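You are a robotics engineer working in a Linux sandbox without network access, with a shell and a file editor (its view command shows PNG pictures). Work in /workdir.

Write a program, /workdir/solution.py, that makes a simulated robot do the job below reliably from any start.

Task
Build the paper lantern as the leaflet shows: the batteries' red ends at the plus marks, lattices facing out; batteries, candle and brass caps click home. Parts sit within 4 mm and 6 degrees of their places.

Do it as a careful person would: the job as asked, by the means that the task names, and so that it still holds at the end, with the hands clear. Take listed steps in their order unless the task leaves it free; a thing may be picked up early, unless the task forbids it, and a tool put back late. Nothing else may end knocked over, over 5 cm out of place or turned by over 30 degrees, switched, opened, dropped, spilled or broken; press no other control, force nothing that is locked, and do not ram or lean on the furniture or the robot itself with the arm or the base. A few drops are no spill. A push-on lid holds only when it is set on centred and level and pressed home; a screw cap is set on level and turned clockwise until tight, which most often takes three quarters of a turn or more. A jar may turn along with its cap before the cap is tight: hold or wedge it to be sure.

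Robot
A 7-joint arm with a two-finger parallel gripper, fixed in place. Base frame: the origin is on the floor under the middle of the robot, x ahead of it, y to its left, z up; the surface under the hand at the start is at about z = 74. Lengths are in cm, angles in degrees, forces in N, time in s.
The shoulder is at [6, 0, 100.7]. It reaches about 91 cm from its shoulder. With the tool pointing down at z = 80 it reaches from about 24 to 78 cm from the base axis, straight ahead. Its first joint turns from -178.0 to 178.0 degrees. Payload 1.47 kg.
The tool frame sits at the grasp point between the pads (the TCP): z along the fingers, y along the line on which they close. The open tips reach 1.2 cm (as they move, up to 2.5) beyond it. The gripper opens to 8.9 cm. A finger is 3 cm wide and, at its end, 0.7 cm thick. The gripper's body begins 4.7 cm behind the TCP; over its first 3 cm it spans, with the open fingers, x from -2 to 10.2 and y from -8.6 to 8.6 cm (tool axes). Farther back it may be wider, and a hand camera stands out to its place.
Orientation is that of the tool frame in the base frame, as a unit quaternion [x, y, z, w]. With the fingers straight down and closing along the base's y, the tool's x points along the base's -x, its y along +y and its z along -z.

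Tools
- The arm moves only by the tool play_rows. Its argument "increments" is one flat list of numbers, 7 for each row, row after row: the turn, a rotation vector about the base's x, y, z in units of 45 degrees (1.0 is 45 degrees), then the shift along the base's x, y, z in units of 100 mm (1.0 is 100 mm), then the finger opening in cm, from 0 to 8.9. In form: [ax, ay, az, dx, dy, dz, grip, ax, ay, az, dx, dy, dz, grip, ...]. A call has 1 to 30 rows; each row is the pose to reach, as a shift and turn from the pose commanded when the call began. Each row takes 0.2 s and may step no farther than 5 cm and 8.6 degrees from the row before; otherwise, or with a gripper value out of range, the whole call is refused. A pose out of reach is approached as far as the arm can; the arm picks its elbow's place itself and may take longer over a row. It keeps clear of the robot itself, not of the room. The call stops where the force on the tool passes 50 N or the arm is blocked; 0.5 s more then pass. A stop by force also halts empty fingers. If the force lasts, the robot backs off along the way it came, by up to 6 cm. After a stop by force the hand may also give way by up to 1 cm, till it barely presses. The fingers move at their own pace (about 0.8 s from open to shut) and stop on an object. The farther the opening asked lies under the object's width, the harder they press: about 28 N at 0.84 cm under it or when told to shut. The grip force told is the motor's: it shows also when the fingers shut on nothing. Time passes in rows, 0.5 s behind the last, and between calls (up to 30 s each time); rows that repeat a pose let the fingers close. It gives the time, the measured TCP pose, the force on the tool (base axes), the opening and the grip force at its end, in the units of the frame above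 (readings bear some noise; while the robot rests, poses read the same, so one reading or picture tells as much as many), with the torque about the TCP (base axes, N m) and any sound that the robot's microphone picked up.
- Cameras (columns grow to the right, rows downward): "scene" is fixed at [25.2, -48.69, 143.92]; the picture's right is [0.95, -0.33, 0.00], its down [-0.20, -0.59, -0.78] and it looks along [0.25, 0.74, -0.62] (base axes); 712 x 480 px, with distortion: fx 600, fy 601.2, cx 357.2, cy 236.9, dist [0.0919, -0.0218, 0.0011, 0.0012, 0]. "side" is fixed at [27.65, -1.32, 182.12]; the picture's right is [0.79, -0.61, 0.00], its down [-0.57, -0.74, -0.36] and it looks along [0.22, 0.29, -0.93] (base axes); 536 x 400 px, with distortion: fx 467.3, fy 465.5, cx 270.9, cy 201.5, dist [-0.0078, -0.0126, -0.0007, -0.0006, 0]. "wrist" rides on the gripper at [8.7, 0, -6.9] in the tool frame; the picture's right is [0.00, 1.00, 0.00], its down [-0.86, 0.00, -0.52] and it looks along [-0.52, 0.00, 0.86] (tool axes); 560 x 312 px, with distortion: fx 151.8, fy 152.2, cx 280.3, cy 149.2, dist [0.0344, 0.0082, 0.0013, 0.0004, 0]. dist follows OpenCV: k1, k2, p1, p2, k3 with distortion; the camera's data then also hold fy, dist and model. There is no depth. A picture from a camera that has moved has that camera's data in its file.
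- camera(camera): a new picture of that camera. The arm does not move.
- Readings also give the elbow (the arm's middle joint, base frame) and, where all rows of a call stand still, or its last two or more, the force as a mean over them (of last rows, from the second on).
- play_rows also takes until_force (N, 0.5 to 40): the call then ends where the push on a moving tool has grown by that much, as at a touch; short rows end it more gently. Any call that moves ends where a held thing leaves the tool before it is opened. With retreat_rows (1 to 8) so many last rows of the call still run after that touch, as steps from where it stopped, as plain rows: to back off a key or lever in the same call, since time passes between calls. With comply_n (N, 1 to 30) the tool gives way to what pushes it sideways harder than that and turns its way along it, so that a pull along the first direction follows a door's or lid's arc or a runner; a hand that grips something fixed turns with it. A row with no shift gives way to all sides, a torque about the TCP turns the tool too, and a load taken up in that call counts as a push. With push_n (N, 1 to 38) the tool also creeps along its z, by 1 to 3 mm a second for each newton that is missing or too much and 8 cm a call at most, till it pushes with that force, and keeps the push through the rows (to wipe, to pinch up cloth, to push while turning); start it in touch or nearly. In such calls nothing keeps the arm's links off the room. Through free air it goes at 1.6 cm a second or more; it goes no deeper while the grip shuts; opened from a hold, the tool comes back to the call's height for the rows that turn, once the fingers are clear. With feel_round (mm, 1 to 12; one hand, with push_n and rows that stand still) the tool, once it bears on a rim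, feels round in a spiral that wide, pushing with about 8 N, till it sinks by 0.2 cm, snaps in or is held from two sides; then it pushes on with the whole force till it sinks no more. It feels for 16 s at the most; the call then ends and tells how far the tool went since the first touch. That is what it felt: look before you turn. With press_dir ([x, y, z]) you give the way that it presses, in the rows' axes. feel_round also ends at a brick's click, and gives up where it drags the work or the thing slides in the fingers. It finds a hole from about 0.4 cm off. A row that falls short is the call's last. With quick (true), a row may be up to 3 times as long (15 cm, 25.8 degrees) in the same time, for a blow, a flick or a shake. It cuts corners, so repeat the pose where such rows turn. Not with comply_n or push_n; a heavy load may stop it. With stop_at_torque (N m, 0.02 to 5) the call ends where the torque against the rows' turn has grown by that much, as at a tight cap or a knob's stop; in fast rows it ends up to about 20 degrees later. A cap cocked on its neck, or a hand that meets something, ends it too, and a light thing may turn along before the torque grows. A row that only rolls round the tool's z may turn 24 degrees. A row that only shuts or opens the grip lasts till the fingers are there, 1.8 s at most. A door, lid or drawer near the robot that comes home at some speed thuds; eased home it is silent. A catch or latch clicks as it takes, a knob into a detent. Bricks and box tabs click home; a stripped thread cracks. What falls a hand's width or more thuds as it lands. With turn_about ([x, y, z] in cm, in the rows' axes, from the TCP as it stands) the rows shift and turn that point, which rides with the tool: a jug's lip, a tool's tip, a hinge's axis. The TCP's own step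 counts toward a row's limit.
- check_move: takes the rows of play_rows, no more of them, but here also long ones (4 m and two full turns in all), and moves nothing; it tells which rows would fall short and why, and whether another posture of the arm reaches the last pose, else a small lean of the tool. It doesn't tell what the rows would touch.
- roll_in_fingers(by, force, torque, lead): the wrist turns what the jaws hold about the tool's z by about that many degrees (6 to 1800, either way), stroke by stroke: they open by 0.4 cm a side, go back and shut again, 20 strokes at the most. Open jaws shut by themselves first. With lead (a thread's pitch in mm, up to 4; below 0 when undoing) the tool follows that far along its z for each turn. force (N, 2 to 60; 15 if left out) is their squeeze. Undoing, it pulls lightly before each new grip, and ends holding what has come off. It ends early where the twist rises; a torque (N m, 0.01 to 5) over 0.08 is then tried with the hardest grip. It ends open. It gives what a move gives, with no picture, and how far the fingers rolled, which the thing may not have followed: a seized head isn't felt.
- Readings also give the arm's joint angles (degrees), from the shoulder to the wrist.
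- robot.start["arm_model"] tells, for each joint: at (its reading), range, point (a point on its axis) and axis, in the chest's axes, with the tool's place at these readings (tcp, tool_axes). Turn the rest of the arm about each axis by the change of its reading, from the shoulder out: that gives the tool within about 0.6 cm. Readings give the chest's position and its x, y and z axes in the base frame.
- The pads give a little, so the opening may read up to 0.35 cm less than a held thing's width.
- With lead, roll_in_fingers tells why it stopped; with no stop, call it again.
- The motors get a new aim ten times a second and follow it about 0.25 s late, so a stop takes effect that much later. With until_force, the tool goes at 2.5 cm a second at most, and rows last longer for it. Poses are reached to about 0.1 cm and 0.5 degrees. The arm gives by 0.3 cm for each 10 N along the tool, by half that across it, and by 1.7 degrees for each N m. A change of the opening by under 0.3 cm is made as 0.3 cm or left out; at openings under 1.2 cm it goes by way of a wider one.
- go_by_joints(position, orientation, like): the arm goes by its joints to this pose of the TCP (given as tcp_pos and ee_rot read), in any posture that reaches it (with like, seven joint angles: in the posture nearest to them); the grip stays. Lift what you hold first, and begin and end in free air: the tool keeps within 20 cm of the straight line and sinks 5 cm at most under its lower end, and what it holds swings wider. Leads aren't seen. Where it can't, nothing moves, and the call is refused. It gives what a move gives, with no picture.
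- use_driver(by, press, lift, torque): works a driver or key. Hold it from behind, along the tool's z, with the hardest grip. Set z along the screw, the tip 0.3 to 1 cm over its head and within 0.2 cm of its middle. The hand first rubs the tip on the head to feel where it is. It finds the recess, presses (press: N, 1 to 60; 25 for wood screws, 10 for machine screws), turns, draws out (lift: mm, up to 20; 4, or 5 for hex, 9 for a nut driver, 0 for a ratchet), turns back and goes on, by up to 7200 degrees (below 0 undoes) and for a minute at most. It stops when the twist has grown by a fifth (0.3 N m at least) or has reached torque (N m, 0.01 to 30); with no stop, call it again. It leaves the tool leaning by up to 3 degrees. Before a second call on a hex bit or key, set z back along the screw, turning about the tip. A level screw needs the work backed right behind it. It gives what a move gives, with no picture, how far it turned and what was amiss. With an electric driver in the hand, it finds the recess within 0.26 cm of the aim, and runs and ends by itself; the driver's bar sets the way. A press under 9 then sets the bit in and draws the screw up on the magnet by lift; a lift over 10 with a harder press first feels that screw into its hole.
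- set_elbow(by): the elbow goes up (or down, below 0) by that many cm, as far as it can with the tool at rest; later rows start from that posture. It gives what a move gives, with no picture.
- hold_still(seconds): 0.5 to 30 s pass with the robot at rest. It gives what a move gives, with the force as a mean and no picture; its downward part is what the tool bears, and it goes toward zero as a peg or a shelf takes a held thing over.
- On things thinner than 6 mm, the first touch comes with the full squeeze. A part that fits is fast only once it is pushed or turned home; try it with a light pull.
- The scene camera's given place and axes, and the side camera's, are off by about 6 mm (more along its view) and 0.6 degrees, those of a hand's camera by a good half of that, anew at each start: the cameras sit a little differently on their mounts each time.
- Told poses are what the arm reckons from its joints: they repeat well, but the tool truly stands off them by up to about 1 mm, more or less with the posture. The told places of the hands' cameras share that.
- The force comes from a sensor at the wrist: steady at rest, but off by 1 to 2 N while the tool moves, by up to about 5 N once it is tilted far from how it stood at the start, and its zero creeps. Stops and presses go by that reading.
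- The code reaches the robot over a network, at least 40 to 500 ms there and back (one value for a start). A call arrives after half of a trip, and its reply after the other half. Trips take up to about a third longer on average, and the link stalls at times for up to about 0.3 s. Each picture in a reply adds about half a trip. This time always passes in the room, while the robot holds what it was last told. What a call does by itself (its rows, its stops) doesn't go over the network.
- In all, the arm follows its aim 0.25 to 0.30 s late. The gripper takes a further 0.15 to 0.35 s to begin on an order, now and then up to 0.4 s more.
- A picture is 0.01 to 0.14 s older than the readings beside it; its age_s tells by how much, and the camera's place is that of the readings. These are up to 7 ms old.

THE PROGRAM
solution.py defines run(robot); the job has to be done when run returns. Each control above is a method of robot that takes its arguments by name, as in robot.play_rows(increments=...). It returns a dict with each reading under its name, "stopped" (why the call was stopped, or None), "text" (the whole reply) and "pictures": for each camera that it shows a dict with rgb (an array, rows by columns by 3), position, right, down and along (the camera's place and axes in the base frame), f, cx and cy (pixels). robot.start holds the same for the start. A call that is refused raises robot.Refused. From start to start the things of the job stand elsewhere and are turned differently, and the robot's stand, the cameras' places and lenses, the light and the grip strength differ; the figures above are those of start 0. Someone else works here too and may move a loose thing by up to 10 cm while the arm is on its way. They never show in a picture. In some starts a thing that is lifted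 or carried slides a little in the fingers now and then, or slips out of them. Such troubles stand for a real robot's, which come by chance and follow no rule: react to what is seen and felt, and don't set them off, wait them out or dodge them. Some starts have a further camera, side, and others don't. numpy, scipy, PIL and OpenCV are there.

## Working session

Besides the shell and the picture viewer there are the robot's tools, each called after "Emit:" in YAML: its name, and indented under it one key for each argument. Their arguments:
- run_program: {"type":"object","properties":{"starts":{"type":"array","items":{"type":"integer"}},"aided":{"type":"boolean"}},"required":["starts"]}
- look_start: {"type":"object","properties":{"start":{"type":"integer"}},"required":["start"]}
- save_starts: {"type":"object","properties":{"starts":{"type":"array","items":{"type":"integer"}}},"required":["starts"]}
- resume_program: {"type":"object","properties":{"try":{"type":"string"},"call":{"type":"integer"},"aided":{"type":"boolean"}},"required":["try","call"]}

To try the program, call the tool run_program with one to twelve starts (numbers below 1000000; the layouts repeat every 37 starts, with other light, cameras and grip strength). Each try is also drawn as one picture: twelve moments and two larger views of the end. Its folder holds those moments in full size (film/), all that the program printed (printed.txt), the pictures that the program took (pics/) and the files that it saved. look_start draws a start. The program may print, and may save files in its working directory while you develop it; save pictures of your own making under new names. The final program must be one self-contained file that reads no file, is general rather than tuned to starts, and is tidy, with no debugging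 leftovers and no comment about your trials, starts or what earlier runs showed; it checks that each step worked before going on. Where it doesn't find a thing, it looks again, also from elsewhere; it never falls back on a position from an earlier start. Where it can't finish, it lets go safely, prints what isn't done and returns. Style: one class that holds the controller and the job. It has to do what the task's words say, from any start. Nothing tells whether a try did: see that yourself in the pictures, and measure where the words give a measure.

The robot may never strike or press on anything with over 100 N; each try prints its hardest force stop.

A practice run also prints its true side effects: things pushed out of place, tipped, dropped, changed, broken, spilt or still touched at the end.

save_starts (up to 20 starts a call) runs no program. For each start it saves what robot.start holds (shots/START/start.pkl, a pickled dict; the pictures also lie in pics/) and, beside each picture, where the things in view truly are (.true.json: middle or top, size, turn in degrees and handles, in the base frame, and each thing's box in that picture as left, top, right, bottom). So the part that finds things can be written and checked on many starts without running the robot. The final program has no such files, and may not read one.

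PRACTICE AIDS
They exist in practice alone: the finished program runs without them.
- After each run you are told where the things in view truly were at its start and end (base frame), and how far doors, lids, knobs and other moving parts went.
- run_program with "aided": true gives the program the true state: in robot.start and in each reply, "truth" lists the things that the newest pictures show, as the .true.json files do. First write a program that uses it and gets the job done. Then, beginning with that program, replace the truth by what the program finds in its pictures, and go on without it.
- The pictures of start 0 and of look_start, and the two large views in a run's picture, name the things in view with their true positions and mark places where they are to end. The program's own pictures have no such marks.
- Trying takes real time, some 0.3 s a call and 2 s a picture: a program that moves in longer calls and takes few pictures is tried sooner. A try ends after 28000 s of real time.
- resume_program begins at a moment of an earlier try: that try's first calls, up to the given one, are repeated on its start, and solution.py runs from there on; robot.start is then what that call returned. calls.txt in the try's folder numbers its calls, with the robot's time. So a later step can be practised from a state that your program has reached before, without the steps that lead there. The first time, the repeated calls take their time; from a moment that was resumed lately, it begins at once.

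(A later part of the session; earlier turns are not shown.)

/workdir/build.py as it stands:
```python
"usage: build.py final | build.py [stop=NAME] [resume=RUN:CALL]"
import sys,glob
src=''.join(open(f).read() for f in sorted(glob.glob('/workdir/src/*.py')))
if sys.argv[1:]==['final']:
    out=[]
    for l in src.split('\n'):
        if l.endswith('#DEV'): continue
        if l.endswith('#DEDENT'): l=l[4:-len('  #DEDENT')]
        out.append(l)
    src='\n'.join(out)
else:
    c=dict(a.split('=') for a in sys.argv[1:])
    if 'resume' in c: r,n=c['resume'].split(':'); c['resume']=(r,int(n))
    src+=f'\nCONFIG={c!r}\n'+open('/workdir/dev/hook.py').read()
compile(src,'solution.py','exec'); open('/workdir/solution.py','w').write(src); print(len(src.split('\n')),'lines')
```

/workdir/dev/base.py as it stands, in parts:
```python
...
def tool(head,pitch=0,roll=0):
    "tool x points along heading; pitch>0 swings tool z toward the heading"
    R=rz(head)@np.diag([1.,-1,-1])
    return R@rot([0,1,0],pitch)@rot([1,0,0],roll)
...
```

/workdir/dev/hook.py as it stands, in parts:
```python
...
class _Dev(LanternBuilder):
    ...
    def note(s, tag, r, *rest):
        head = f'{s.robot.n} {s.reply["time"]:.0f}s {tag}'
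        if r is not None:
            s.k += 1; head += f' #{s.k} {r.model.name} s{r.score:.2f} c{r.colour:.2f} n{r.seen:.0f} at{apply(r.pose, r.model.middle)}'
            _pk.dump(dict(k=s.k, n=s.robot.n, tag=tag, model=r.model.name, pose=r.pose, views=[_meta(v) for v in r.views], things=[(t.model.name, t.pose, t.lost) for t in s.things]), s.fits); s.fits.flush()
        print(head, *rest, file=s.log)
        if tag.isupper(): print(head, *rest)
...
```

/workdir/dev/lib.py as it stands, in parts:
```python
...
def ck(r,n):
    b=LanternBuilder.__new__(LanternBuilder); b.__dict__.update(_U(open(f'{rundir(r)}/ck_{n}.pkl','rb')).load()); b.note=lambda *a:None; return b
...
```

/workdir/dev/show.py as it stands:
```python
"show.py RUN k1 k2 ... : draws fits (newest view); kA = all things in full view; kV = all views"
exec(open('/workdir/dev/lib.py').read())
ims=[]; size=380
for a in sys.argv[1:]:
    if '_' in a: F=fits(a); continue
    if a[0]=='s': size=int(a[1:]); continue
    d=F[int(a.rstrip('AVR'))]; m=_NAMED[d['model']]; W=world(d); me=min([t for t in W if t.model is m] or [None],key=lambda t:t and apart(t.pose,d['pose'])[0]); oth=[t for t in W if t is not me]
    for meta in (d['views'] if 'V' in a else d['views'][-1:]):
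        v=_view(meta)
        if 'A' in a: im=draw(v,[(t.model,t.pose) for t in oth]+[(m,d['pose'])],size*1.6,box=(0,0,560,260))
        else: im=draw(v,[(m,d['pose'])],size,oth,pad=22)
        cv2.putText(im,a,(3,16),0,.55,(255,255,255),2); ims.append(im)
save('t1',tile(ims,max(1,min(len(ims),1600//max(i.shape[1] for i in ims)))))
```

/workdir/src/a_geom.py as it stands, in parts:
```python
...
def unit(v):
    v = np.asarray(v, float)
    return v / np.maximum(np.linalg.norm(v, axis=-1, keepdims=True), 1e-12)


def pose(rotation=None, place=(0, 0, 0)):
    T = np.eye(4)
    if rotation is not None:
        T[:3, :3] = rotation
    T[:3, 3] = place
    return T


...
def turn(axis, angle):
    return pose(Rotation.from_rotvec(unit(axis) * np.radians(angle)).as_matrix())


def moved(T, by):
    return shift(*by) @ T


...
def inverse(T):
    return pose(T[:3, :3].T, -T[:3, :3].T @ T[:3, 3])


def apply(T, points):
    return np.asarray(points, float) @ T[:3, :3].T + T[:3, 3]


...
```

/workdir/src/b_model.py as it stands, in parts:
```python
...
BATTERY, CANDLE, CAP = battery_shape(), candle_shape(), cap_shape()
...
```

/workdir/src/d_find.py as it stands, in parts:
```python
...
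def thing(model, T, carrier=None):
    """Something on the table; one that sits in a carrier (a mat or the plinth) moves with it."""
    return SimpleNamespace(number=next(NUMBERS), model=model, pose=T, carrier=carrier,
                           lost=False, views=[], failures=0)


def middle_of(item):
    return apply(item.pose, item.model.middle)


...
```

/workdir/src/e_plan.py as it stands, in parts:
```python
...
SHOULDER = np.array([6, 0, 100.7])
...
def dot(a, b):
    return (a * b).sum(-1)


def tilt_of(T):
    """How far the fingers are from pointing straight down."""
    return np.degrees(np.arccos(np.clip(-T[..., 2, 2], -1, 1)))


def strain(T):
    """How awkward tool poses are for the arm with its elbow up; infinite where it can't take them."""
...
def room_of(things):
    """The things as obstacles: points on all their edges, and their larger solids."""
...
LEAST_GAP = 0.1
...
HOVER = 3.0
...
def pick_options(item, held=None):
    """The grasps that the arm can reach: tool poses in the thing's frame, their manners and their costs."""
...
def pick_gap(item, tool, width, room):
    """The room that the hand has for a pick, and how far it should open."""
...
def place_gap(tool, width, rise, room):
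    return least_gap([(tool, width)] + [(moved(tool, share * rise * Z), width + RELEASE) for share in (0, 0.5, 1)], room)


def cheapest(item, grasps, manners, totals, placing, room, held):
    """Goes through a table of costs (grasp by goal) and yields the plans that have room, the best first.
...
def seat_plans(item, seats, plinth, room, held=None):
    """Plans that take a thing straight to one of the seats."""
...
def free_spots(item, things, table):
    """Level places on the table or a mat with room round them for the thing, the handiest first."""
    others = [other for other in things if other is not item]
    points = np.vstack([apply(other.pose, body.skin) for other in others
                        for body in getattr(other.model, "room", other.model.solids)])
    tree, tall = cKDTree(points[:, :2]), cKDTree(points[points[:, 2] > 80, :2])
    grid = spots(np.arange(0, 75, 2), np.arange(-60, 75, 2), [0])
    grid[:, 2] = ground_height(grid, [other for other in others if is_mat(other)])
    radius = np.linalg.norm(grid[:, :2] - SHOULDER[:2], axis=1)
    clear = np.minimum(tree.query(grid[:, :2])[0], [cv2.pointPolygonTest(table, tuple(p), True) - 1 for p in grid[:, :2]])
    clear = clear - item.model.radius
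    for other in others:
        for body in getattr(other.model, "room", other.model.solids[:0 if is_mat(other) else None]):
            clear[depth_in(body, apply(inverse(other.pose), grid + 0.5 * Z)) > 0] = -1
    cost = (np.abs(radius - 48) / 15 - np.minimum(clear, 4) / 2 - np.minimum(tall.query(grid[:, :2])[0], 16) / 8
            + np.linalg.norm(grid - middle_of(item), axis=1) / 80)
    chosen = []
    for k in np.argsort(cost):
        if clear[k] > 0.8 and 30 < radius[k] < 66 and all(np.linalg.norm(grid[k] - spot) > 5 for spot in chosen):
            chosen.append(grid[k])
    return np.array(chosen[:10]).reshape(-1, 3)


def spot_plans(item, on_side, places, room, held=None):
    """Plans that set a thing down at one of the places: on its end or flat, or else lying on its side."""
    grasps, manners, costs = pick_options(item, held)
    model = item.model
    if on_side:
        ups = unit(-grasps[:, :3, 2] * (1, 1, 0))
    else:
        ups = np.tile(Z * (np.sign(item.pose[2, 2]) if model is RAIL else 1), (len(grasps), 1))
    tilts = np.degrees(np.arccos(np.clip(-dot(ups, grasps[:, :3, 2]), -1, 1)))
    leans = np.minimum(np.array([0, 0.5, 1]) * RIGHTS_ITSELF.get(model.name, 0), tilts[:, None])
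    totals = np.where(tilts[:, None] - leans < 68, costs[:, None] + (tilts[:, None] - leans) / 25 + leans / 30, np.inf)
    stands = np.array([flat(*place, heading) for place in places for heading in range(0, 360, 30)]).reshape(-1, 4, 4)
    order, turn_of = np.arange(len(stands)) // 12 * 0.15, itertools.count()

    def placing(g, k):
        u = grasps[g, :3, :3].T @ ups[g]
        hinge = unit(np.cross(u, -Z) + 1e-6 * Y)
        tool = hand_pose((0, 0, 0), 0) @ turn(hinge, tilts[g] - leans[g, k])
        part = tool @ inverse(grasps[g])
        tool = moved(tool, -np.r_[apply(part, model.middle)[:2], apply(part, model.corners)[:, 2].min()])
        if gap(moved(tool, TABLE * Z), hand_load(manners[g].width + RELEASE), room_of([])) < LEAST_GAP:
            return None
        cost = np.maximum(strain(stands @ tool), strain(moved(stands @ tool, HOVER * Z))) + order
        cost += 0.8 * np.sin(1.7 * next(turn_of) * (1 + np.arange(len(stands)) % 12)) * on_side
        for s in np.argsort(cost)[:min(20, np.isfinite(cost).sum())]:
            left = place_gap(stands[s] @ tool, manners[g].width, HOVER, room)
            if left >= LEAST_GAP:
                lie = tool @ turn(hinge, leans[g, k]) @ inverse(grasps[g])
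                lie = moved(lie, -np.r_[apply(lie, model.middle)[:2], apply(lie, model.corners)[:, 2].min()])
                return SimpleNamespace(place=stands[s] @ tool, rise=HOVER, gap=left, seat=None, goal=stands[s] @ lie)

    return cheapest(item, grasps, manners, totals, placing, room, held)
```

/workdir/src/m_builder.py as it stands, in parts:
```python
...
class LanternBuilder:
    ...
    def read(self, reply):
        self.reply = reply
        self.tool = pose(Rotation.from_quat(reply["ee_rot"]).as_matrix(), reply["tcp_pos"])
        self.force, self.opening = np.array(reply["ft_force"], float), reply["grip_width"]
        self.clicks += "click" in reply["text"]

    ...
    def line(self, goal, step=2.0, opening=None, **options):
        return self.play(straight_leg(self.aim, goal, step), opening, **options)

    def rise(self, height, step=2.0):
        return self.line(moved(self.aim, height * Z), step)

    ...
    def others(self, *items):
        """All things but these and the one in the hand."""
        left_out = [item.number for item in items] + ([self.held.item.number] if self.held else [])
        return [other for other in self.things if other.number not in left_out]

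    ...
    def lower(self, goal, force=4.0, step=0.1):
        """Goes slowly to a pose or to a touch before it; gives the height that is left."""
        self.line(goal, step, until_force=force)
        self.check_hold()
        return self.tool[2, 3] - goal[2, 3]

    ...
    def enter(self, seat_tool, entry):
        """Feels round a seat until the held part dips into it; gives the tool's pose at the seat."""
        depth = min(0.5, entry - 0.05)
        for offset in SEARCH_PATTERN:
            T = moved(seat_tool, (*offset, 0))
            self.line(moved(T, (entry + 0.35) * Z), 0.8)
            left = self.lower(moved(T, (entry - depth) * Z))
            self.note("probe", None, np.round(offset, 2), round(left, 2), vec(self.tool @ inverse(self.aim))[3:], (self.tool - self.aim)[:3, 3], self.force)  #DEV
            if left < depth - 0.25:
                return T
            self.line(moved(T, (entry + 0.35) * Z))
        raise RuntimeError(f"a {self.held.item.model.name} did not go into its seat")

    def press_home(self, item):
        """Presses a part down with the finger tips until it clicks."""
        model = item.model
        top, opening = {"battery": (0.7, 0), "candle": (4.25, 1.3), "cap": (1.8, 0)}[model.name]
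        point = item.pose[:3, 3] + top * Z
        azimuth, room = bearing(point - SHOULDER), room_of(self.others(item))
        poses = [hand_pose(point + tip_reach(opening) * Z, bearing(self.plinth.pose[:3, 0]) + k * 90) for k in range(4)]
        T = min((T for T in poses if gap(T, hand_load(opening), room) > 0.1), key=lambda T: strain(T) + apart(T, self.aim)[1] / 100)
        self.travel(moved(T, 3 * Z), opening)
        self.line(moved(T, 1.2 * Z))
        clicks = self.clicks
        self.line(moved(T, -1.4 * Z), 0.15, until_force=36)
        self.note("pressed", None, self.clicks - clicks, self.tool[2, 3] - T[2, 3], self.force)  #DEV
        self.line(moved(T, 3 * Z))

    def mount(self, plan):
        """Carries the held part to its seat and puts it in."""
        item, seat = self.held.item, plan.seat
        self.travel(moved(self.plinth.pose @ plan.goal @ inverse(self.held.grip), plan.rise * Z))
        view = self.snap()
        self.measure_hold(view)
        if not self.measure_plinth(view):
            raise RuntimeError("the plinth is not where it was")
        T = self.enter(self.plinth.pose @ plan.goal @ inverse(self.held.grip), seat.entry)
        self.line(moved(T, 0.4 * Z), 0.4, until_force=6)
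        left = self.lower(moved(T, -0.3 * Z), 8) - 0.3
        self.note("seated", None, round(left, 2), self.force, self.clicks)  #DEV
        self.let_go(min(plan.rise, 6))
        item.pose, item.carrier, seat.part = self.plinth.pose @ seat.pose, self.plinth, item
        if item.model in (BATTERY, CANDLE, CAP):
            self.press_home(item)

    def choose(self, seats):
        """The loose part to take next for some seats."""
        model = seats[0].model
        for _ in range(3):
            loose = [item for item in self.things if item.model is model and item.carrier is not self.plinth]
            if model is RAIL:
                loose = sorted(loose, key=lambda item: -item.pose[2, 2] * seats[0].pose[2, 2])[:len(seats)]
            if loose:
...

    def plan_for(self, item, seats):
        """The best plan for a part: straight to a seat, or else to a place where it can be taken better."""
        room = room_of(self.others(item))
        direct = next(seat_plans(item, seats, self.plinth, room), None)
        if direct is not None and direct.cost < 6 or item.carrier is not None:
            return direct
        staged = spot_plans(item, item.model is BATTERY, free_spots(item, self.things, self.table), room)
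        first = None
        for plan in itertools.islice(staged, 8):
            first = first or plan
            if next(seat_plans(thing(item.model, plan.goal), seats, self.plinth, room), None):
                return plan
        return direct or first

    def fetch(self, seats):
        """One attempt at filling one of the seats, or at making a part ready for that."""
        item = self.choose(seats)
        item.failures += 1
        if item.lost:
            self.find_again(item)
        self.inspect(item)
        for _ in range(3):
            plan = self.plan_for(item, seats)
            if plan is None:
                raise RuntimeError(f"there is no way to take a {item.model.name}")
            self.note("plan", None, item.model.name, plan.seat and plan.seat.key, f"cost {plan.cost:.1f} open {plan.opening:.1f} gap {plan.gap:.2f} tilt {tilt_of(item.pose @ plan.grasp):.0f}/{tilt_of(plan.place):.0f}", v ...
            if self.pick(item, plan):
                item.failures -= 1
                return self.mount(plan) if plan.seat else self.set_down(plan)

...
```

Emit:
run_program:
  starts: [0]

```text
start 0: the program ran to its end; ended at 133 s after 87 calls; force stops 0; side effects: lantern cell1 is still touched; picture: runs/011_start0/film.png
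truly, at the start (base frame, cm): lantern plinth middle [39.7, 28.8, 76.0], turned 32.0 degrees; grooved post middle [63.9, 20.4, 83.0], turned -49.0 degrees; grooved post middle [68.2, 15.5, 83.0], turned -49.0 degrees; grooved post middle [72.5, 10.6, 83.0], turned -49.0 degrees; grooved post middle [76.7, 5.7, 83.0], turned -49.0 degrees; cream lattice panel middle [18.7, 55.3, 80.7], turned -45.0 degrees; red lattice panel middle [28.8, 45.0, 80.7], turned -45.0 degrees; cream lattice panel middle [23.7, 60.2, 80.7], turned -45.0 degrees; red lattice panel middle [33.8, 50.0, 80.7], turned -45.0 degrees; top rail middle [44.3, 2.5, 74.6], turned -55.0 degrees; top rail middle [49.5, 9.0, 75.4], turned 136.0 degrees; top rail middle [58.9, 10.4, 75.4], turned -49.0 degrees; top rail middle [62.7, 13.6, 75.4], turned -49.0 degrees; lantern roof middle [18.0, 38.7, 77.1], turned 127.0 degrees; lantern battery middle [66.1, -11.5, 75.2], turned 144.0 degrees; lantern battery middle [55.9, -3.1, 75.5], turned 8.0 degrees
truly, at the end (base frame, cm): lantern plinth middle [39.6, 29.0, 76.0], turned 32.0 degrees; grooved post middle [63.9, 20.4, 83.0], turned -49.0 degrees; grooved post middle [68.2, 15.5, 83.0], turned -49.0 degrees; grooved post middle [72.5, 10.6, 83.0], turned -49.0 degrees; grooved post middle [76.7, 5.7, 83.0], turned -49.0 degrees; cream lattice panel middle [18.7, 55.3, 80.7], turned -45.0 degrees; red lattice panel middle [28.8, 45.0, 80.7], turned -45.0 degrees; cream lattice panel middle [23.7, 60.2, 80.7], turned -45.0 degrees; red lattice panel middle [33.8, 50.0, 80.7], turned -45.0 degrees; top rail middle [44.3, 2.5, 74.6], turned -55.0 degrees; top rail middle [49.5, 9.0, 75.4], turned 136.0 degrees; top rail middle [58.9, 10.4,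 75.4], turned -49.0 degrees; top rail middle [62.7, 13.6, 75.4], turned -49.0 degrees; lantern roof middle [18.0, 38.7, 77.1], turned 127.0 degrees; lantern battery middle [66.1, -11.5, 75.2], turned 145.0 degrees; lantern battery middle [38.2, 31.6, 79.2], turned 32.0 degrees
87 133s TROUBLE a battery did not go into its seat
87 133s GAVE UP a battery did not go into its seat
```

```bash
cd /workdir && cut -c1-190 runs/011_start0/log.txt | head -34; sed -n '33,40p' runs/011_start0/calls.log | cut -c1-250; ls runs/011_start0
```

```text
9 13s found #1 mat of the posts s0.41 c1.00 n1448 at[65.48  9.1  75.39]
9 13s found #2 mat of the panels s0.41 c0.40 n1169 at[23.67 49.47 75.05]
9 13s found #3 leaflet s0.51 c0.95 n597 at[58.29 64.   86.57]
9 13s found #4 plinth s0.37 c0.91 n1609 at[40.04 28.56 75.97]
17 30s calibrated #5 plinth s0.68 c0.86 n4939 at[39.73 28.8  75.96] [0.66 0.66 0.74 0.67] [-0.18  0.04 -0.77 -0.27 -0.07 -0.11]
25 41s refit #6 mat of the posts s0.65 c0.40 n2207 at[65.43  9.15 75.39] 0.72 [-0.05  0.05  0.01 -0.01  0.01 -0.  ]
25 41s refit #7 mat of the panels s0.64 c0.40 n1647 at[23.43 49.73 75.04] 0.65 [-0.24  0.26 -0.01 -0.02 -0.01 -0.11]
25 41s refit #8 leaflet s0.60 c1.00 n603 at[58.04 64.02 86.57] 0.42 [-0.25  0.02  0.   -0.02 -0.01 -0.95]
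25 41s found #9 roof s0.83 c0.97 n731 at[18.01 38.6  76.97]
25 41s found #10 rail s0.76 c1.00 n960 at[44.42  2.42 74.8 ]
25 41s found #11 rail s0.76 c1.00 n531 at[58.92 10.34 75.11]
25 41s found #12 rail s0.73 c1.00 n816 at[49.6   8.83 75.38]
25 41s found #13 rail s0.70 c1.00 n845 at[62.6  13.61 75.5 ]
25 41s found #14 candle s0.65 c0.99 n282 at[75.56 -0.91 76.49]
25 41s found #15 battery s0.87 c1.00 n180 at[55.91 -3.2  75.56]
25 41s found #16 battery s0.77 c0.83 n153 at[ 66.23 -11.56  75.15]
25 41s found #17 cap s0.77 c0.95 n82 at[ 2.14 53.69 74.89]
25 41s found #18 cap s0.73 c0.97 n90 at[ 9.01 61.01 74.87]
25 41s found #19 cap s0.74 c0.92 n55 at[ 9.52 56.09 74.82]
25 41s found #20 cap s0.74 c0.87 n75 at[15.77 51.81 75.66]
25 41s --- batteries cpu 11
27 52s refit #21 battery s0.90 c1.00 n133 at[55.89 -3.16 75.5 ] 0.88 [-0.03  0.04 -0.06 -0.13 -0.19  0.21]
27 52s plan battery ('batteries', 1) cost 1.3 open 3.2 gap 0.12 tilt 1/4 [ -2.24   0.15   0.   125.37  -4.11 125.37]
29 55s refit #22 battery s0.84 c1.00 n220 at[55.88 -3.18 75.44] 0.8 [-0.01 -0.02 -0.06  0.86 -1.39  0.47]
34 62s hold #23 battery s0.78 c0.98 n83 at[55.87 -3.21 79.2 ] [-0.04  0.   -0.01 -0.    0.08  0.02]
36 66s hold #24 battery s0.77 c1.00 n81 at[37.88 31.66 81.64] [ 0.    0.    0.   -0.    0.03 -0.01]
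36 66s refit #25 plinth s0.63 c0.76 n1230 at[39.77 28.82 75.97] 0.63 [ 0.04  0.02  0.01  0.   -0.02  0.03]
38 70s probe [0 0] 0.25 [ 0.32  0.09 -0.28] [ 0.04  0.07 -0.  ] [0.  0.6 0.4]
41 74s probe [0.15 0.  ] 0.39 [ 0.32  0.09 -0.17] [-0.05  0.05  0.  ] [-0.1  1.   0.1]
44 78s probe [0.08 0.13] 0.43 [ 0.18  0.17 -0.17] [ 0.06 -0.03 -0.  ] [-0.2 -0.6  0.3]
47 81s probe [-0.07  0.13] 0.34 [ 0.21  0.06 -0.28] [ 0.04 -0.08  0.  ] [ 1.1 -0.5  0.1]
50 85s probe [-0.15  0.  ] 0.36 [ 0.21  0.06 -0.28] [ 0.03 -0.    0.  ] [ 0.4 -0.2  0.3]
53 89s probe [-0.08 -0.13] 0.29 [ 0.32  0.09 -0.28] [-0.01  0.11 -0.  ] [ 0.2  1.3 -0.4]
56 93s probe [ 0.08 -0.13] 0.34 [ 0.43  0.12 -0.28] [-0.03  0.17  0.  ] [-1.   2.9 -0.1]
33 62.2 play_rows 5r g0.5  [55.92, -3.2, 81.44] F [0.1, -0.2, -0.2] T [0.02, 0.02, -0.01] w 1.37 20.1 
34 None camera  {'camera': 'wrist'} None F None T None w None None 
35 66.3 play_rows 16r g0.5  [37.85, 31.85, 83.87] F [-0.1, 0.0, 0.0] T [0.0, -0.01, 0.0] w 1.37 21.1 
36 None camera  {'camera': 'wrist'} None F None T None w None None 
37 67.9 play_rows 4r g0.5  [37.89, 31.79, 81.19] F [0.0, 0.1, 0.0] T [-0.02, -0.01, 0.0] w 1.37 20.0 
38 70.5 play_rows 9r g0.5 {'until_force': 4.0} [37.95, 31.9, 80.63] F [0.0, 0.6, 0.4] T [-0.01, 0.0, -0.06] w 1.37 20.5 stopped in row 9: the force on the tool changed by as much as was asked; the commanded pose now lies on the row's line, as far alo
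39 71.3 play_rows 1r g0.5  [37.94, 31.78, 81.22] F [-0.2, -0.3, -0.1] T [0.04, -0.03, -0.01] w 1.37 20.0 
40 72.1 play_rows 1r g0.5  [38.04, 31.8, 81.23] F [0.1, 0.1, 0.1] T [-0.01, 0.01, -0.01] w 1.37 20.4 
calls.log
calls.txt
ck_25.pkl
film
film.png
fits.pkl
log.txt
mine
pics
printed.txt
solution.py
```

```bash
cd /workdir && python - <<'EOF'
p='src/m_builder.py'; s=open(p).read()
s=s.replace("if left < depth - 0.25:","if left < depth - min(0.25, entry / 6):")
s=s.replace('''        self.line(moved(T, 0.4 * Z), 0.4, until_force=6)
        left = self.lower(moved(T, -0.3 * Z), 8) - 0.3
''','''        if item.model in (BATTERY, CANDLE, CAP):
            for k in range(14):  #DEV
                self.rise(-0.12)  #DEV
                self.note("push", None, round(self.tool[2, 3] - T[2, 3], 2), self.force, self.clicks)  #DEV
                if self.force[2] > 30: break  #DEV
            left = self.tool[2, 3] - T[2, 3]
        else:
            self.line(moved(T, 0.4 * Z), 0.4, until_force=6)
            left = self.lower(moved(T, -0.3 * Z), 8) - 0.3
''')
open(p,'w').write(s)
EOF
python build.py "stop=cream panels" resume=011_start0:25
```

```text
1652 lines
```

Emit:
resume_program:
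  try: "011_start0"
  call: 25

```text
start 0: the program ran to its end; ended at 149 s after 79 calls; force stops 0; side effects: none; picture: runs/012_start0/film.png
truly, at the start (base frame, cm): lantern plinth middle [39.7, 28.8, 76.0], turned 32.0 degrees; grooved post middle [63.9, 20.4, 83.0], turned -49.0 degrees; grooved post middle [68.2, 15.5, 83.0], turned -49.0 degrees; grooved post middle [72.5, 10.6, 83.0], turned -49.0 degrees; grooved post middle [76.7, 5.7, 83.0], turned -49.0 degrees; cream lattice panel middle [18.7, 55.3, 80.7], turned -45.0 degrees; red lattice panel middle [28.8, 45.0, 80.7], turned -45.0 degrees; cream lattice panel middle [23.7, 60.2, 80.7], turned -45.0 degrees; red lattice panel middle [33.8, 50.0, 80.7], turned -45.0 degrees; top rail middle [44.3, 2.5, 74.6], turned -55.0 degrees; top rail middle [49.5, 9.0, 75.4], turned 136.0 degrees; top rail middle [58.9, 10.4, 75.4], turned -49.0 degrees; top rail middle [62.7, 13.6, 75.4], turned -49.0 degrees; lantern roof middle [18.0, 38.7, 77.1], turned 127.0 degrees; lantern battery middle [66.1, -11.5, 75.2], turned 144.0 degrees; lantern battery middle [55.9, -3.1, 75.5], turned 8.0 degrees
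truly, at the end (base frame, cm): lantern plinth middle [39.7, 28.9, 76.0], turned 32.0 degrees; grooved post middle [63.9, 20.4, 83.0], turned -49.0 degrees; grooved post middle [68.2, 15.5, 83.0], turned -49.0 degrees; grooved post middle [72.5, 10.6, 83.0], turned -49.0 degrees; grooved post middle [76.7, 5.7, 83.0], turned -49.0 degrees; cream lattice panel middle [18.7, 55.3, 80.7], turned -45.0 degrees; red lattice panel middle [28.8, 45.0, 80.7], turned -45.0 degrees; cream lattice panel middle [23.7, 60.2, 80.7], turned -45.0 degrees; red lattice panel middle [33.8, 50.0, 80.7], turned -45.0 degrees; top rail middle [44.3, 2.5, 74.6], turned -55.0 degrees; top rail middle [49.5, 9.0, 75.4], turned 136.0 degrees; top rail middle [58.9, 10.4, 75.4], turned -49.0 degrees; top rail middle [62.7, 13.6, 75.4], turned -49.0 degrees; lantern roof middle [18.0, 38.7, 77.1], turned 127.0 degrees; lantern battery middle [41.6, 26.0, 77.9], turned 32.0 degrees; lantern battery middle [38.0, 31.8, 77.9], turned 32.0 degrees
94 141s TROUBLE there is no way to take a candle
96 143s TROUBLE there is no way to take a candle
98 144s TROUBLE there is no way to take a candle
100 146s TROUBLE there is no way to take a candle
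102 147s TROUBLE there is no way to take a candle
104 149s TROUBLE there is no way to take a candle
104 149s GAVE UP the candle are not all in place
```

```bash
cd /workdir && cut -c1-150 runs/012_start0/log.txt | sed -n 7,50p; grep -i -e click -e sound runs/012_start0/calls.log | cut -c1-250
```

```text
36 61s refit #25 plinth s0.65 c0.75 n1313 at[39.75 28.79 75.97] 0.65 [ 0.02 -0.01  0.01 -0.01 -0.01  0.06]
38 65s probe [0 0] 0.34 [-0.06  0.21 -0.1 ] [ 0.01  0.07 -0.  ] [ 0.2  1.4 -1. ]
39 66s push 0.59 [-0.1  0.5  0.1] 0
40 66s push 0.52 [-0.7 -0.4  3.5] 0
41 67s push 0.51 [-0.2  1.5  4. ] 0
42 68s push 0.47 [-0.9  0.9  5.2] 0
43 69s push 0.48 [-1.6 -0.3  7.9] 0
44 70s push 0.48 [-2.6 -1.2 10.7] 0
45 70s push 0.48 [-3.6 -2.1 12.8] 0
46 71s push 0.48 [-4.3 -3.2 15. ] 0
47 72s push 0.47 [-6.1 -4.9 19.6] 0
48 73s push 0.47 [-7.  -5.8 21.7] 0
49 74s push 0.47 [-7.7 -6.6 23.9] 0
50 75s push 0.47 [-8.6 -7.5 25.8] 0
51 76s push 0.47 [-9.2 -8.6 28.2] 0
52 76s push 0.46 [-10.8 -10.1  32.2] 0
52 76s seated 0.46 [-10.8 -10.1  32.2] 0
57 86s pressed 0 -0.061446105098454495 [-7.1 -7.9 26.8]
58 88s --- batteries cpu 2
60 93s refit #26 battery s0.77 c0.99 n142 at[ 66.13 -11.54  75.16] 0.78 [-0.1   0.02  0.01  0.19  0.25  0.2 ]
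60 93s plan battery ('batteries', 0) cost 3.2 open 3.2 gap 0.12 tilt 15/1 [ -2.25   0.03   0.   126.84  -0.98 126.84]
63 98s refit #27 battery s0.78 c1.00 n223 at[ 66.15 -11.57  75.15] 0.77 [ 0.02 -0.03 -0.01 -0.48 -0.63  0.9 ]
68 105s hold #28 battery s0.76 c1.00 n81 at[ 66.19 -11.55  78.87] [ 0.07  0.    0.   -0.   -1.1   0.02]
70 110s hold #29 battery s0.78 c1.00 n81 at[41.55 25.88 81.73] [-0.02  0.   -0.   -0.   -0.26  0.01]
70 110s refit #30 plinth s0.66 c0.77 n1101 at[39.7  28.79 75.96] 0.66 [-0.06 -0.   -0.01 -0.02  0.04 -0.01]
72 115s probe [0 0] 0.26 [ 0.21  0.11 -0.34] [0.04 0.05 0.  ] [0.3 0.4 0.3]
73 116s push 0.51 [-0.6 -0.3  3.1] 0
74 116s push 0.48 [-1.  -0.6  4.2] 0
75 117s push 0.44 [-1.   0.5  5.7] 0
76 118s push 0.35 [-1.2  0.4  6.5] 0
77 119s push 0.23 [-1.   0.8  5.9] 0
78 120s push 0.2 [-1.9  0.2  7.9] 0
79 120s push 0.19 [-3.1 -0.5 10.8] 0
80 121s push 0.19 [-4.  -1.1 12.9] 0
81 122s push 0.18 [-4.9 -1.7 15.2] 0
82 123s push 0.18 [-6.9 -3.1 19.6] 0
83 124s push 0.18 [-7.9 -3.8 21.7] 0
84 124s push 0.18 [-8.8 -4.5 24.1] 0
85 125s push 0.19 [-9.7 -5.1 26.2] 0
86 126s push 0.19 [-10.8  -5.8  28.3] 0
86 126s seated 0.19 [-10.8  -5.8  28.3] 0
91 136s pressed 0 -0.054444709490198306 [-11.1  -7.8  29.1]
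92 137s --- candle cpu 2
94 141s refit #31 candle s0.69 c1.00 n209 at[75.64 -0.86 76.53] 0.79 [ 0.08  0.05  0.04 -1.21  1.02 -0.58]
```

```bash
cd /workdir && awk '$1>=52 && $1<=58 || $1>=86 && $1<=92' runs/012_start0/calls.log | cut -c1-330; cat runs/012_start0/printed.txt | head -5; ls runs/012_start0/film
```

```text
52 76.3 play_rows 1r g0.5  [37.92, 31.9, 80.53] F [-10.8, -10.1, 32.2] T [0.1, 0.11, -0.07] w 1.37 20.0 
53 78.5 play_rows 2r g2.1  [37.92, 31.9, 80.56] F [0.3, 0.1, 0.1] T [-0.02, 0.04, -0.01] w 2.07 0.1 mean force: [0.23, 0.12, 0.21]
54 80.0 play_rows 4r g2.1  [37.86, 31.83, 82.77] F [0.0, 0.2, 0.1] T [-0.03, -0.01, -0.01] w 2.07 0.0 
55 81.5 play_rows 2r g0.0  [37.93, 31.72, 84.1] F [-0.1, 0.1, 0.0] T [-0.01, -0.01, -0.01] w 0.0 22.9 
56 82.3 play_rows 1r g0.0  [38.0, 31.74, 82.29] F [0.1, 0.0, 0.0] T [0.0, 0.0, 0.0] w 0.0 23.1 
57 86.5 play_rows 18r g0.0 {'until_force': 36} [38.05, 31.79, 80.96] F [-7.1, -7.9, 26.8] T [-0.19, 0.26, 0.0] w 0.0 21.6 heard: snap
58 87.7 play_rows 3r g0.0  [37.94, 31.65, 84.08] F [-0.6, 0.5, -0.1] T [-0.08, -0.09, 0.0] w 0.0 22.2 
86 126.1 play_rows 1r g0.5  [41.49, 26.01, 80.39] F [-10.8, -5.8, 28.3] T [-0.24, -0.11, -0.24] w 1.4 24.5 
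87 128.2 play_rows 2r g2.1  [41.47, 26.0, 80.4] F [0.2, 0.4, 0.4] T [-0.06, 0.03, -0.01] w 2.07 0.0 mean force: [0.17, 0.33, 0.65]
88 129.6 play_rows 4r g2.1  [41.48, 25.94, 82.82] F [0.3, -0.2, 0.2] T [0.03, 0.04, -0.01] w 2.07 0.1 
89 131.2 play_rows 2r g0.0  [41.62, 25.96, 84.04] F [0.3, 0.0, 0.3] T [0.0, 0.03, -0.02] w 0.0 22.9 
90 132.0 play_rows 1r g0.0  [41.55, 25.94, 82.26] F [0.1, 0.1, 0.3] T [-0.01, 0.02, 0.0] w 0.0 22.1 
91 136.2 play_rows 18r g0.0 {'until_force': 36} [41.55, 25.99, 80.96] F [-11.1, -7.8, 29.1] T [-0.26, 0.28, 0.0] w 0.0 21.7 heard: snap
92 137.4 play_rows 3r g0.0  [41.5, 26.0, 84.0] F [0.3, 0.3, 0.4] T [-0.05, 0.05, -0.01] w 0.0 22.6 
94 141s TROUBLE there is no way to take a candle
96 143s TROUBLE there is no way to take a candle
98 144s TROUBLE there is no way to take a candle
100 146s TROUBLE there is no way to take a candle
102 147s TROUBLE there is no way to take a candle
00_0s.png
01_13s.png
02_27s.png
03_39s.png
04_54s.png
05_66s.png
06_87s.png
07_98s.png
08_110s.png
09_123s.png
10_137s.png
11_149s.png
```

```bash
cd /workdir && cat > dev/t14.py <<'EOF'
exec(open('/workdir/dev/lib.py').read())
import time
b=ck('012_start0',104-2); it=next(t for t in b.things if t.model is CANDLE); print(it.pose)
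room=room_of(b.others(it)); g,m,c=pick_options(it); print(len(g),np.sort(c)[:5])
t0=time.time(); res=np.array([pick_gap(it,it.pose@x,3,room)[0] for x in g]); print(time.time()-t0,(res>=.1).sum(),res.max())
ok=res>=.1
print(np.c_[tilt_of(it.pose@g[ok]),np.degrees(np.arccos(-g[ok][:,2,2])),c[ok],res[ok]][np.argsort(c[ok])][:8]); print(np.degrees(np.arccos(-g[ok][:,2,2])).min() if ok.any() else 0)
print(free_spots(it,b.things,b.table)[:4])
EOF
python dev/t14.py; python dev/show.py 012_start0 s420 31A 31
```

```text
[[-0.05 -0.65  0.76 73.21]
 [-0.01  0.76  0.65 -2.9 ]
 [-1.    0.02 -0.04 76.45]
 [ 0.    0.    0.    1.  ]]
738 [0.86 1.08 1.08 1.13 1.13]
4.128460645675659 332 0.6
[[  5.11  97.5    0.86   0.45]
 [ 12.61 105.     1.08   0.28]
 [  5.11  97.5    1.08   0.6 ]
 [  5.11  97.5    1.13   0.4 ]
 [ 12.61 105.     1.31   0.43]
 [  5.11  97.5    1.33   0.51]
 [  5.11  97.5    1.36   0.55]
 [  5.11  97.5    1.36   0.36]]
82.5
[[ 70. -16.  74.]
 [ 56.  32.  74.]
 [ 52.  38.  74.]
 [ 50.  44.  74.]]
```

View /workdir/v/t1.png

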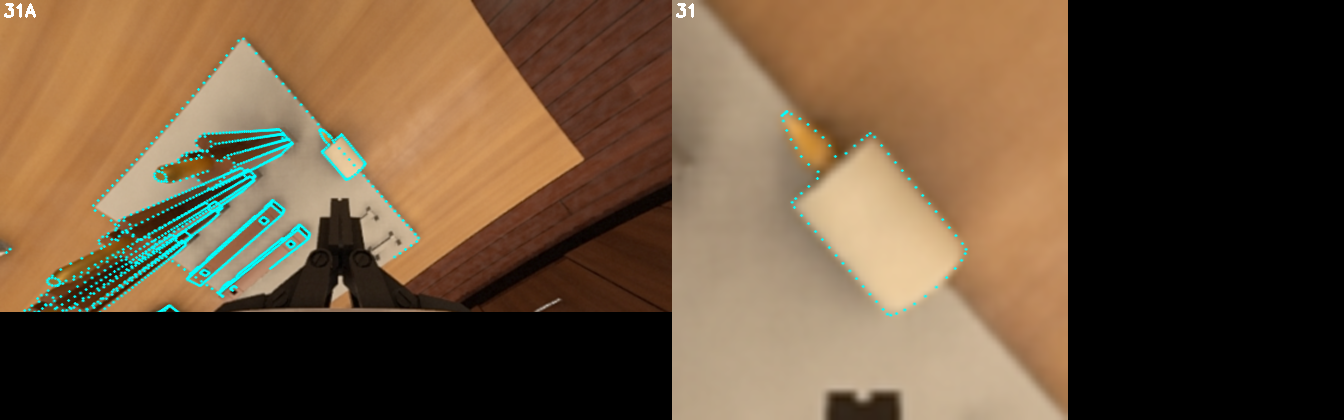

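```bash
cd /workdir && python - <<'EOF'
p='src/e_plan.py'; s=open(p).read()
s=s.replace("    order, turn_of = np.arange(len(stands)) // 12 * 0.15, itertools.count()\n","    dislike, outward = np.arange(len(stands)) // 12 * 0.15, unit((stands[:, :3, 3] - SHOULDER) * (1, 1, 0))\n")
old=s[s.index("        cost = np.maximum(strain(stands @ tool)"):s.index("    return cheapest(item, grasps, manners, totals, placing, room, held)")]
new='''        lie = tool @ turn(hinge, leans[g, k]) @ inverse(grasps[g])
        lies = stands @ moved(lie, -np.r_[apply(lie, model.middle)[:2], apply(lie, model.corners)[:, 2].min()])
        cost = np.maximum(strain(stands @ tool), strain(moved(stands @ tool, HOVER * Z))) + dislike
        cost += dot(lies[:, :3, 2], outward) * (model is not BATTERY)
        for s in np.argsort(cost)[:min(20, np.isfinite(cost).sum())]:
            left = place_gap(stands[s] @ tool, manners[g].width, HOVER, room)
            if left >= LEAST_GAP:
                dislike[s] += 1
                dislike[s // 12 * 12:][:12] += 0.2
                return SimpleNamespace(place=stands[s] @ tool, rise=HOVER, gap=left, seat=None, goal=lies[s])

'''
s=s.replace(old,new)
s=s.replace('''    """Plans that set a thing down at one of the places: on its end or flat, or else lying on its side."""''','''    """Plans that set a thing down at one of the places: on its end or flat, or else lying with its top to the robot."""''')
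s+='''

def best_plan(item, seats, plinth, things, table, held=None):
    """The best plan for a part: straight to a seat, or else to a place where it can be taken better."""
    model, room = item.model, room_of([other for other in things if other is not item])
    direct = next(seat_plans(item, seats, plinth, room, held), None)
    if item.carrier is not None or direct is not None and direct.cost < 6:
        return direct
    places = free_spots(item, things, table)
    choices = [(direct.cost, direct)] if direct else []
    for on_side in SIDES.get(model.name, ()):
        for plan in itertools.islice(spot_plans(item, on_side, places, room, held), 5):
            after = next(seat_plans(thing(model, plan.goal), seats, plinth, room), None)
            choices.append((1 + 0.3 * plan.cost + (after.cost if after else 20 + on_side), plan))
            if after and after.cost < 4:
                break
    return min(choices, key=lambda choice: choice[0])[1] if choices else None
'''
open(p,'w').write(s)
p='src/b_model.py'; s=open(p).read()
s+='''SIDES = {"battery": [True], "candle": [False, True], "cap": [False, True], "post": [True], "rail": [False], "roof": [False]}
PRESSING = {"battery": (0.7, 0), "candle": (4.25, 1.3), "cap": (1.8, 0)}
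'''
open(p,'w').write(s)
p='src/m_builder.py'; s=open(p).read()
s=s.replace(s[s.index("    def plan_for("):s.index("    def fetch(")],"")
s=s.replace("self.plan_for(item, seats)","best_plan(item, seats, self.plinth, self.things, self.table)")
s=s.replace('''self.clicks += "click" in reply["text"]''','''self.clicks += any(sound in reply["text"] for sound in ("snap", "click"))''')
s=s.replace(s[s.index("        if item.model in (BATTERY, CANDLE, CAP):\n            for k"):s.index('        self.note("seated"')],'''        if self.tool[2, 3] > T[2, 3] + 0.8:
            self.line(moved(T, 0.4 * Z), 0.4, until_force=6)
        left = self.lower(moved(T, -0.3 * Z), 5) - 0.3
''')
s=s.replace("if left < depth - min(0.25, entry / 6):","if left < depth - (0.25 if entry > 1 else 0.05):")
s=s.replace('''{"battery": (0.7, 0), "candle": (4.25, 1.3), "cap": (1.8, 0)}[model.name]''','''PRESSING[model.name]''')
s=s.replace('''        self.line(moved(T, -1.4 * Z), 0.15, until_force=36)
        self.note("pressed", None, self.clicks - clicks, self.tool[2, 3] - T[2, 3], self.force)  #DEV
''','''        self.line(moved(T, -0.2 * Z), 0.15, until_force=12)
        while self.clicks == clicks and self.force[2] < 38 and self.aim[2, 3] > T[2, 3] - 2.5:
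            self.rise(-np.clip((41 - self.force[2]) / 30, 0.12, 0.35), 0.12)
            self.note("push", None, round(self.tool[2, 3] - T[2, 3], 2), self.force, self.clicks - clicks)  #DEV
        self.note("pressed", None, self.clicks - clicks, round(self.tool[2, 3] - T[2, 3], 2), self.force)  #DEV
''')
open(p,'w').write(s)
EOF
cat > dev/t14.py <<'EOF'
exec(open('/workdir/dev/lib.py').read())
import time
b=ck('012_start0',104-2)
for m,step in ((CANDLE,1),(CAP,7)):
  for it in [t for t in b.things if t.model is m]:
    print(m.name,middle_of(it),it.pose[:3,2])
    for k in range(4):
        t0=time.time(); p=best_plan(it,b.steps[step][1],b.plinth,b.things,b.table)
        if p is None: print(' none');break
        print(f'  {time.time()-t0:.1f}s',p.seat and p.seat.key,f'cost {p.cost:.1f} tilt {tilt_of(it.pose@p.grasp):.0f}/{tilt_of(p.place):.0f}',p.goal[:3,3],p.goal[:3,2])
        if p.seat: break
        it.pose=p.goal
EOF
python dev/t14.py;  python build.py "stop=cream panels" resume=012_start0:92
```

```text
candle [75.57 -0.89 76.32] [ 0.76  0.65 -0.04]
  2.3s None cost 1.1 tilt 5/0 [ 71.55 -13.32  75.5 ] [-0.5  -0.87  0.  ]
  2.2s None cost 4.6 tilt 15/65 [60.   -0.   74.79] [-0.  0.  1.]
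  0.1s ('candle', 0) cost 0.6 tilt 0/0 [0. 0. 0.] [0. 0. 1.]
cap [ 2.14 53.69 74.89] [-0.03  0.01  1.  ]
  0.3s ('brass caps', 3) cost 1.2 tilt 2/0 [ 6.  -6.  13.2] [0. 0. 1.]
cap [ 9.01 61.01 74.87] [ 0.03 -0.01  1.  ]
  0.3s ('brass caps', 3) cost 1.4 tilt 2/0 [ 6.  -6.  13.2] [0. 0. 1.]
cap [ 9.52 56.09 74.82] [0.05 0.04 1.  ]
 none
cap [15.77 51.81 75.66] [-0.    0.02  1.  ]
  0.8s ('brass caps', 3) cost 2.4 tilt 6/7 [ 6.  -6.  13.2] [0. 0. 1.]
1656 lines
```

```bash
cd /workdir && python - <<'EOF'
p='src/e_plan.py'; s=open(p).read()
s=s.replace('''        ups = unit(-grasps[:, :3, 2] * (1, 1, 0))
''','''        ups = unit(-grasps[:, :3, 2] * (1, 1, 0))
        costs = costs + (grasps[:, 2, 0] > 0) * (model is not BATTERY)
''')
s=s.replace("np.abs(radius - 48) / 15","np.abs(radius - 48) / 10")
open(p,'w').write(s)
EOF
python dev/t14.py | head -4;  python build.py "stop=cream panels" resume=012_start0:92
```

```text
candle [75.57 -0.89 76.32] [ 0.76  0.65 -0.04]
  2.0s None cost 1.9 tilt 5/0 [58.68 33.55 75.5 ] [-0.87 -0.5   0.  ]
  1.8s None cost 4.3 tilt 52/28 [56. 32. 74.] [-0. -0.  1.]
  0.1s ('candle', 0) cost 0.6 tilt 0/0 [0. 0. 0.] [0. 0. 1.]
1657 lines
```

Emit:
resume_program:
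  try: "012_start0"
  call: 92

```text
start 0: the program ran to its end; ended at 333 s after 109 calls; force stops 0; side effects: none; picture: runs/013_start0/film.png
truly, at the start (base frame, cm): lantern plinth middle [39.7, 28.8, 76.0], turned 32.0 degrees; grooved post middle [63.9, 20.4, 83.0], turned -49.0 degrees; grooved post middle [68.2, 15.5, 83.0], turned -49.0 degrees; grooved post middle [72.5, 10.6, 83.0], turned -49.0 degrees; grooved post middle [76.7, 5.7, 83.0], turned -49.0 degrees; cream lattice panel middle [18.7, 55.3, 80.7], turned -45.0 degrees; red lattice panel middle [28.8, 45.0, 80.7], turned -45.0 degrees; cream lattice panel middle [23.7, 60.2, 80.7], turned -45.0 degrees; red lattice panel middle [33.8, 50.0, 80.7], turned -45.0 degrees; top rail middle [44.3, 2.5, 74.6], turned -55.0 degrees; top rail middle [49.5, 9.0, 75.4], turned 136.0 degrees; top rail middle [58.9, 10.4, 75.4], turned -49.0 degrees; top rail middle [62.7, 13.6, 75.4], turned -49.0 degrees; lantern roof middle [18.0, 38.7, 77.1], turned 127.0 degrees; lantern battery middle [66.1, -11.5, 75.2], turned 144.0 degrees; lantern battery middle [55.9, -3.1, 75.5], turned 8.0 degrees
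truly, at the end (base frame, cm): lantern plinth middle [39.7, 28.8, 76.0], turned 32.0 degrees; grooved post middle [31.4, 30.7, 83.0], turned -58.0 degrees; grooved post middle [37.8, 20.6, 83.0], turned 32.0 degrees; grooved post middle [41.6, 37.1, 83.0], turned -148.0 degrees; grooved post middle [48.0, 27.0, 83.0], turned 123.0 degrees; cream lattice panel middle [18.7, 55.3, 80.7], turned -45.0 degrees; red lattice panel middle [28.8, 45.0, 80.7], turned -45.0 degrees; cream lattice panel middle [23.7, 60.2, 80.7], turned -45.0 degrees; red lattice panel middle [33.8, 50.0, 80.7], turned -45.0 degrees; top rail middle [44.3, 2.5, 74.6], turned -55.0 degrees; top rail middle [49.5, 9.0, 75.4], turned 136.0 degrees; top rail middle [58.9, 10.4, 75.4], turned -49.0 degrees; top rail middle [62.7, 13.6, 75.4], turned -49.0 degrees; lantern roof middle [18.0, 38.7, 77.1], turned 127.0 degrees; lantern battery middle [41.6, 26.0, 77.9], turned 32.0 degrees; lantern battery middle [38.0, 31.8, 77.9], turned 32.0 degrees
```

```bash
cd /workdir && grep -v -e "refit.*candle" -e "refit.*plinth" runs/013_start0/log.txt | cut -c1-150; grep heard runs/013_start0/calls.log | cut -c1-200
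```

```text
92 137s --- candle cpu 1
94 142s plan candle None cost 2.1 open 4.8 gap 0.53 tilt 1/0 [-1.47  0.04  2.6   1.18 89.99 -1.18]
102 158s hold #33 candle s0.52 c0.31 n202 at[75.55 -0.98 80.11] [ 0.08  0.    0.02  0.   -0.51 -0.01]
108 172s --- candle cpu 3
110 173s plan candle ('candle', 0) cost 5.6 open 4.8 gap 0.11 tilt 59/30 [ -1.33   0.04   3.7    2.15 149.99  -0.57]
117 185s hold #36 candle s0.63 c0.92 n182 at[59.82 -0.08 79.83] [-0.06  0.    0.01  0.02 -0.12 -0.02]
120 193s hold #37 candle s0.77 c0.50 n183 at[39.7  28.88 83.55] [ 0.07  0.   -0.05  0.01 -0.99 -0.01]
122 197s probe [0 0] -0.02 [-0.27  0.11 -0.12] [-0.01  0.01 -0.02] [-1.5 -1.2  0.1]
123 198s seated 0.18 [-0.3 -0.6  0.7] 0
129 210s push 0.18 [-6.  -4.8 18. ] 0
130 211s push 0.14 [-6.9 -5.8 27. ] 0
131 212s push 0.06 [-12.3 -10.9  34.4] 1
131 212s pressed 1 0.06 [-12.3 -10.9  34.4]
132 214s --- posts cpu 4
134 216s refit #39 post s0.72 c1.00 n262 at[63.99 20.36 83.11] 0.72 [ 0.17  0.01 -0.   -0.33 -0.24  0.16]
134 216s plan post ('posts', 3) cost 0.9 open 3.8 gap 0.60 tilt 0/0 [  0.     0.    11.6  127.28 127.28   0.  ]
136 219s refit #40 post s0.73 c0.82 n469 at[63.99 20.36 83.1 ] 0.74 [ 0.   -0.01 -0.01  0.08  0.06  0.18]
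141 228s hold #41 post s0.56 c0.86 n263 at[63.95 20.32 87.41] [-0.01  0.    0.02  0.04 -0.23 -0.  ]
143 233s hold #42 post s0.59 c1.00 n263 at[31.47 30.66 87.87] [-0.03  0.    0.03  0.05  0.03  0.  ]
145 237s probe [0 0] 0.01 [0.21 0.11 0.21] [-0.02  0.    0.01] [-0.1  0.1 -0.1]
147 241s seated -0.0 [ 0.1 -0.2  0.8] 1
149 244s --- posts cpu 4
151 247s refit #44 post s0.76 c0.77 n248 at[68.16 15.45 83.09] 0.76 [ 0.06 -0.02 -0.   -0.21  0.53 -0.65]
151 247s plan post ('posts', 0) cost 1.0 open 3.8 gap 0.60 tilt 1/0 [  0.    0.   11.6 180.   -0.    0. ]
153 251s refit #45 post s0.74 c0.83 n498 at[68.2  15.5  83.08] 0.73 [ 0.03  0.04 -0.01  0.39 -0.43 -0.57]
158 259s hold #46 post s0.70 c1.00 n265 at[68.28 15.45 87.36] [-0.03  0.   -0.02  0.    0.13  0.02]
160 263s hold #47 post s0.72 c1.00 n265 at[37.95 20.52 87.83] [-0.01  0.    0.   -0.01 -0.03  0.01]
162 267s probe [0 0] -0.07 [ 0.13  0.05 -0.18] [-0.03  0.03 -0.07] [ 0.2  0.5 -0.2]
164 270s seated 0.03 [0.2 0.2 0.4] 1
166 273s --- posts cpu 5
168 277s refit #49 post s0.64 c0.98 n157 at[72.49 10.57 83.07] 0.64 [ 0.1  -0.01 -0.   -0.02  0.17 -0.29]
168 277s plan post ('posts', 2) cost 1.7 open 3.8 gap 0.60 tilt 0/0 [  0.     0.    11.6  127.28 127.28   0.  ]
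170 279s refit #50 post s0.70 c0.88 n363 at[72.47 10.55 83.07] 0.75 [-0.03 -0.03  0.   -0.21  0.13 -0.  ]
175 288s hold #51 post s0.65 c0.91 n262 at[72.41 10.5  87.3 ] [-0.03  0.    0.02  0.04 -0.08 -0.  ]
177 291s hold #52 post s0.63 c1.00 n265 at[41.52 37.13 87.82] [-0.08  0.   -0.    0.03  0.51  0.01]
179 295s probe [0 0] 0.01 [-0.01  0.06 -0.11] [-0.02  0.04  0.01] [0.4 0.2 0.1]
181 299s seated 0.04 [0.2 0.  0.8] 1
183 302s --- posts cpu 5
185 306s refit #54 post s0.71 c0.99 n154 at[76.72  5.66 83.06] 0.71 [ 0.04 -0.05 -0.   -0.13  0.42  0.27]
185 306s plan post ('posts', 1) cost 2.8 open 3.8 gap 0.60 tilt 7/7 [ -0.14   0.    11.59 179.61  -0.    11.77]
187 307s refit #55 post s0.71 c0.96 n344 at[76.73  5.68 83.05] 0.7 [ 0.01  0.03 -0.    0.19 -0.06  0.47]
192 316s hold #56 post s0.66 c1.00 n248 at[76.77  5.69 87.36] [-0.07  0.    0.    0.03  0.34  0.01]
195 323s hold #57 post s0.70 c1.00 n248 at[48.08 26.92 87.84] [-0.02  0.    0.01 -0.01  0.12  0.  ]
197 327s probe [0 0] -0.04 [-0.09  0.04 -0.14] [-0.01  0.03 -0.04] [ 0.6  0.2 -0.2]
199 330s seated -0.01 [0.1 0.2 0.9] 1
201 333s --- cream panels cpu 6
131 211.9 play_rows 3r g1.3  [39.77, 28.81, 83.62] F [-12.3, -10.9, 34.4] T [-0.36, 0.51, 0.01] w 1.04 7.2 heard: snap
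132 213.6 play_rows 3r g1.3  [39.84, 28.79, 86.55] F [0.5, 0.6, 0.4] T [-0.08, 0.06, -0.02] w 1.29 0.0 heard: pop
```

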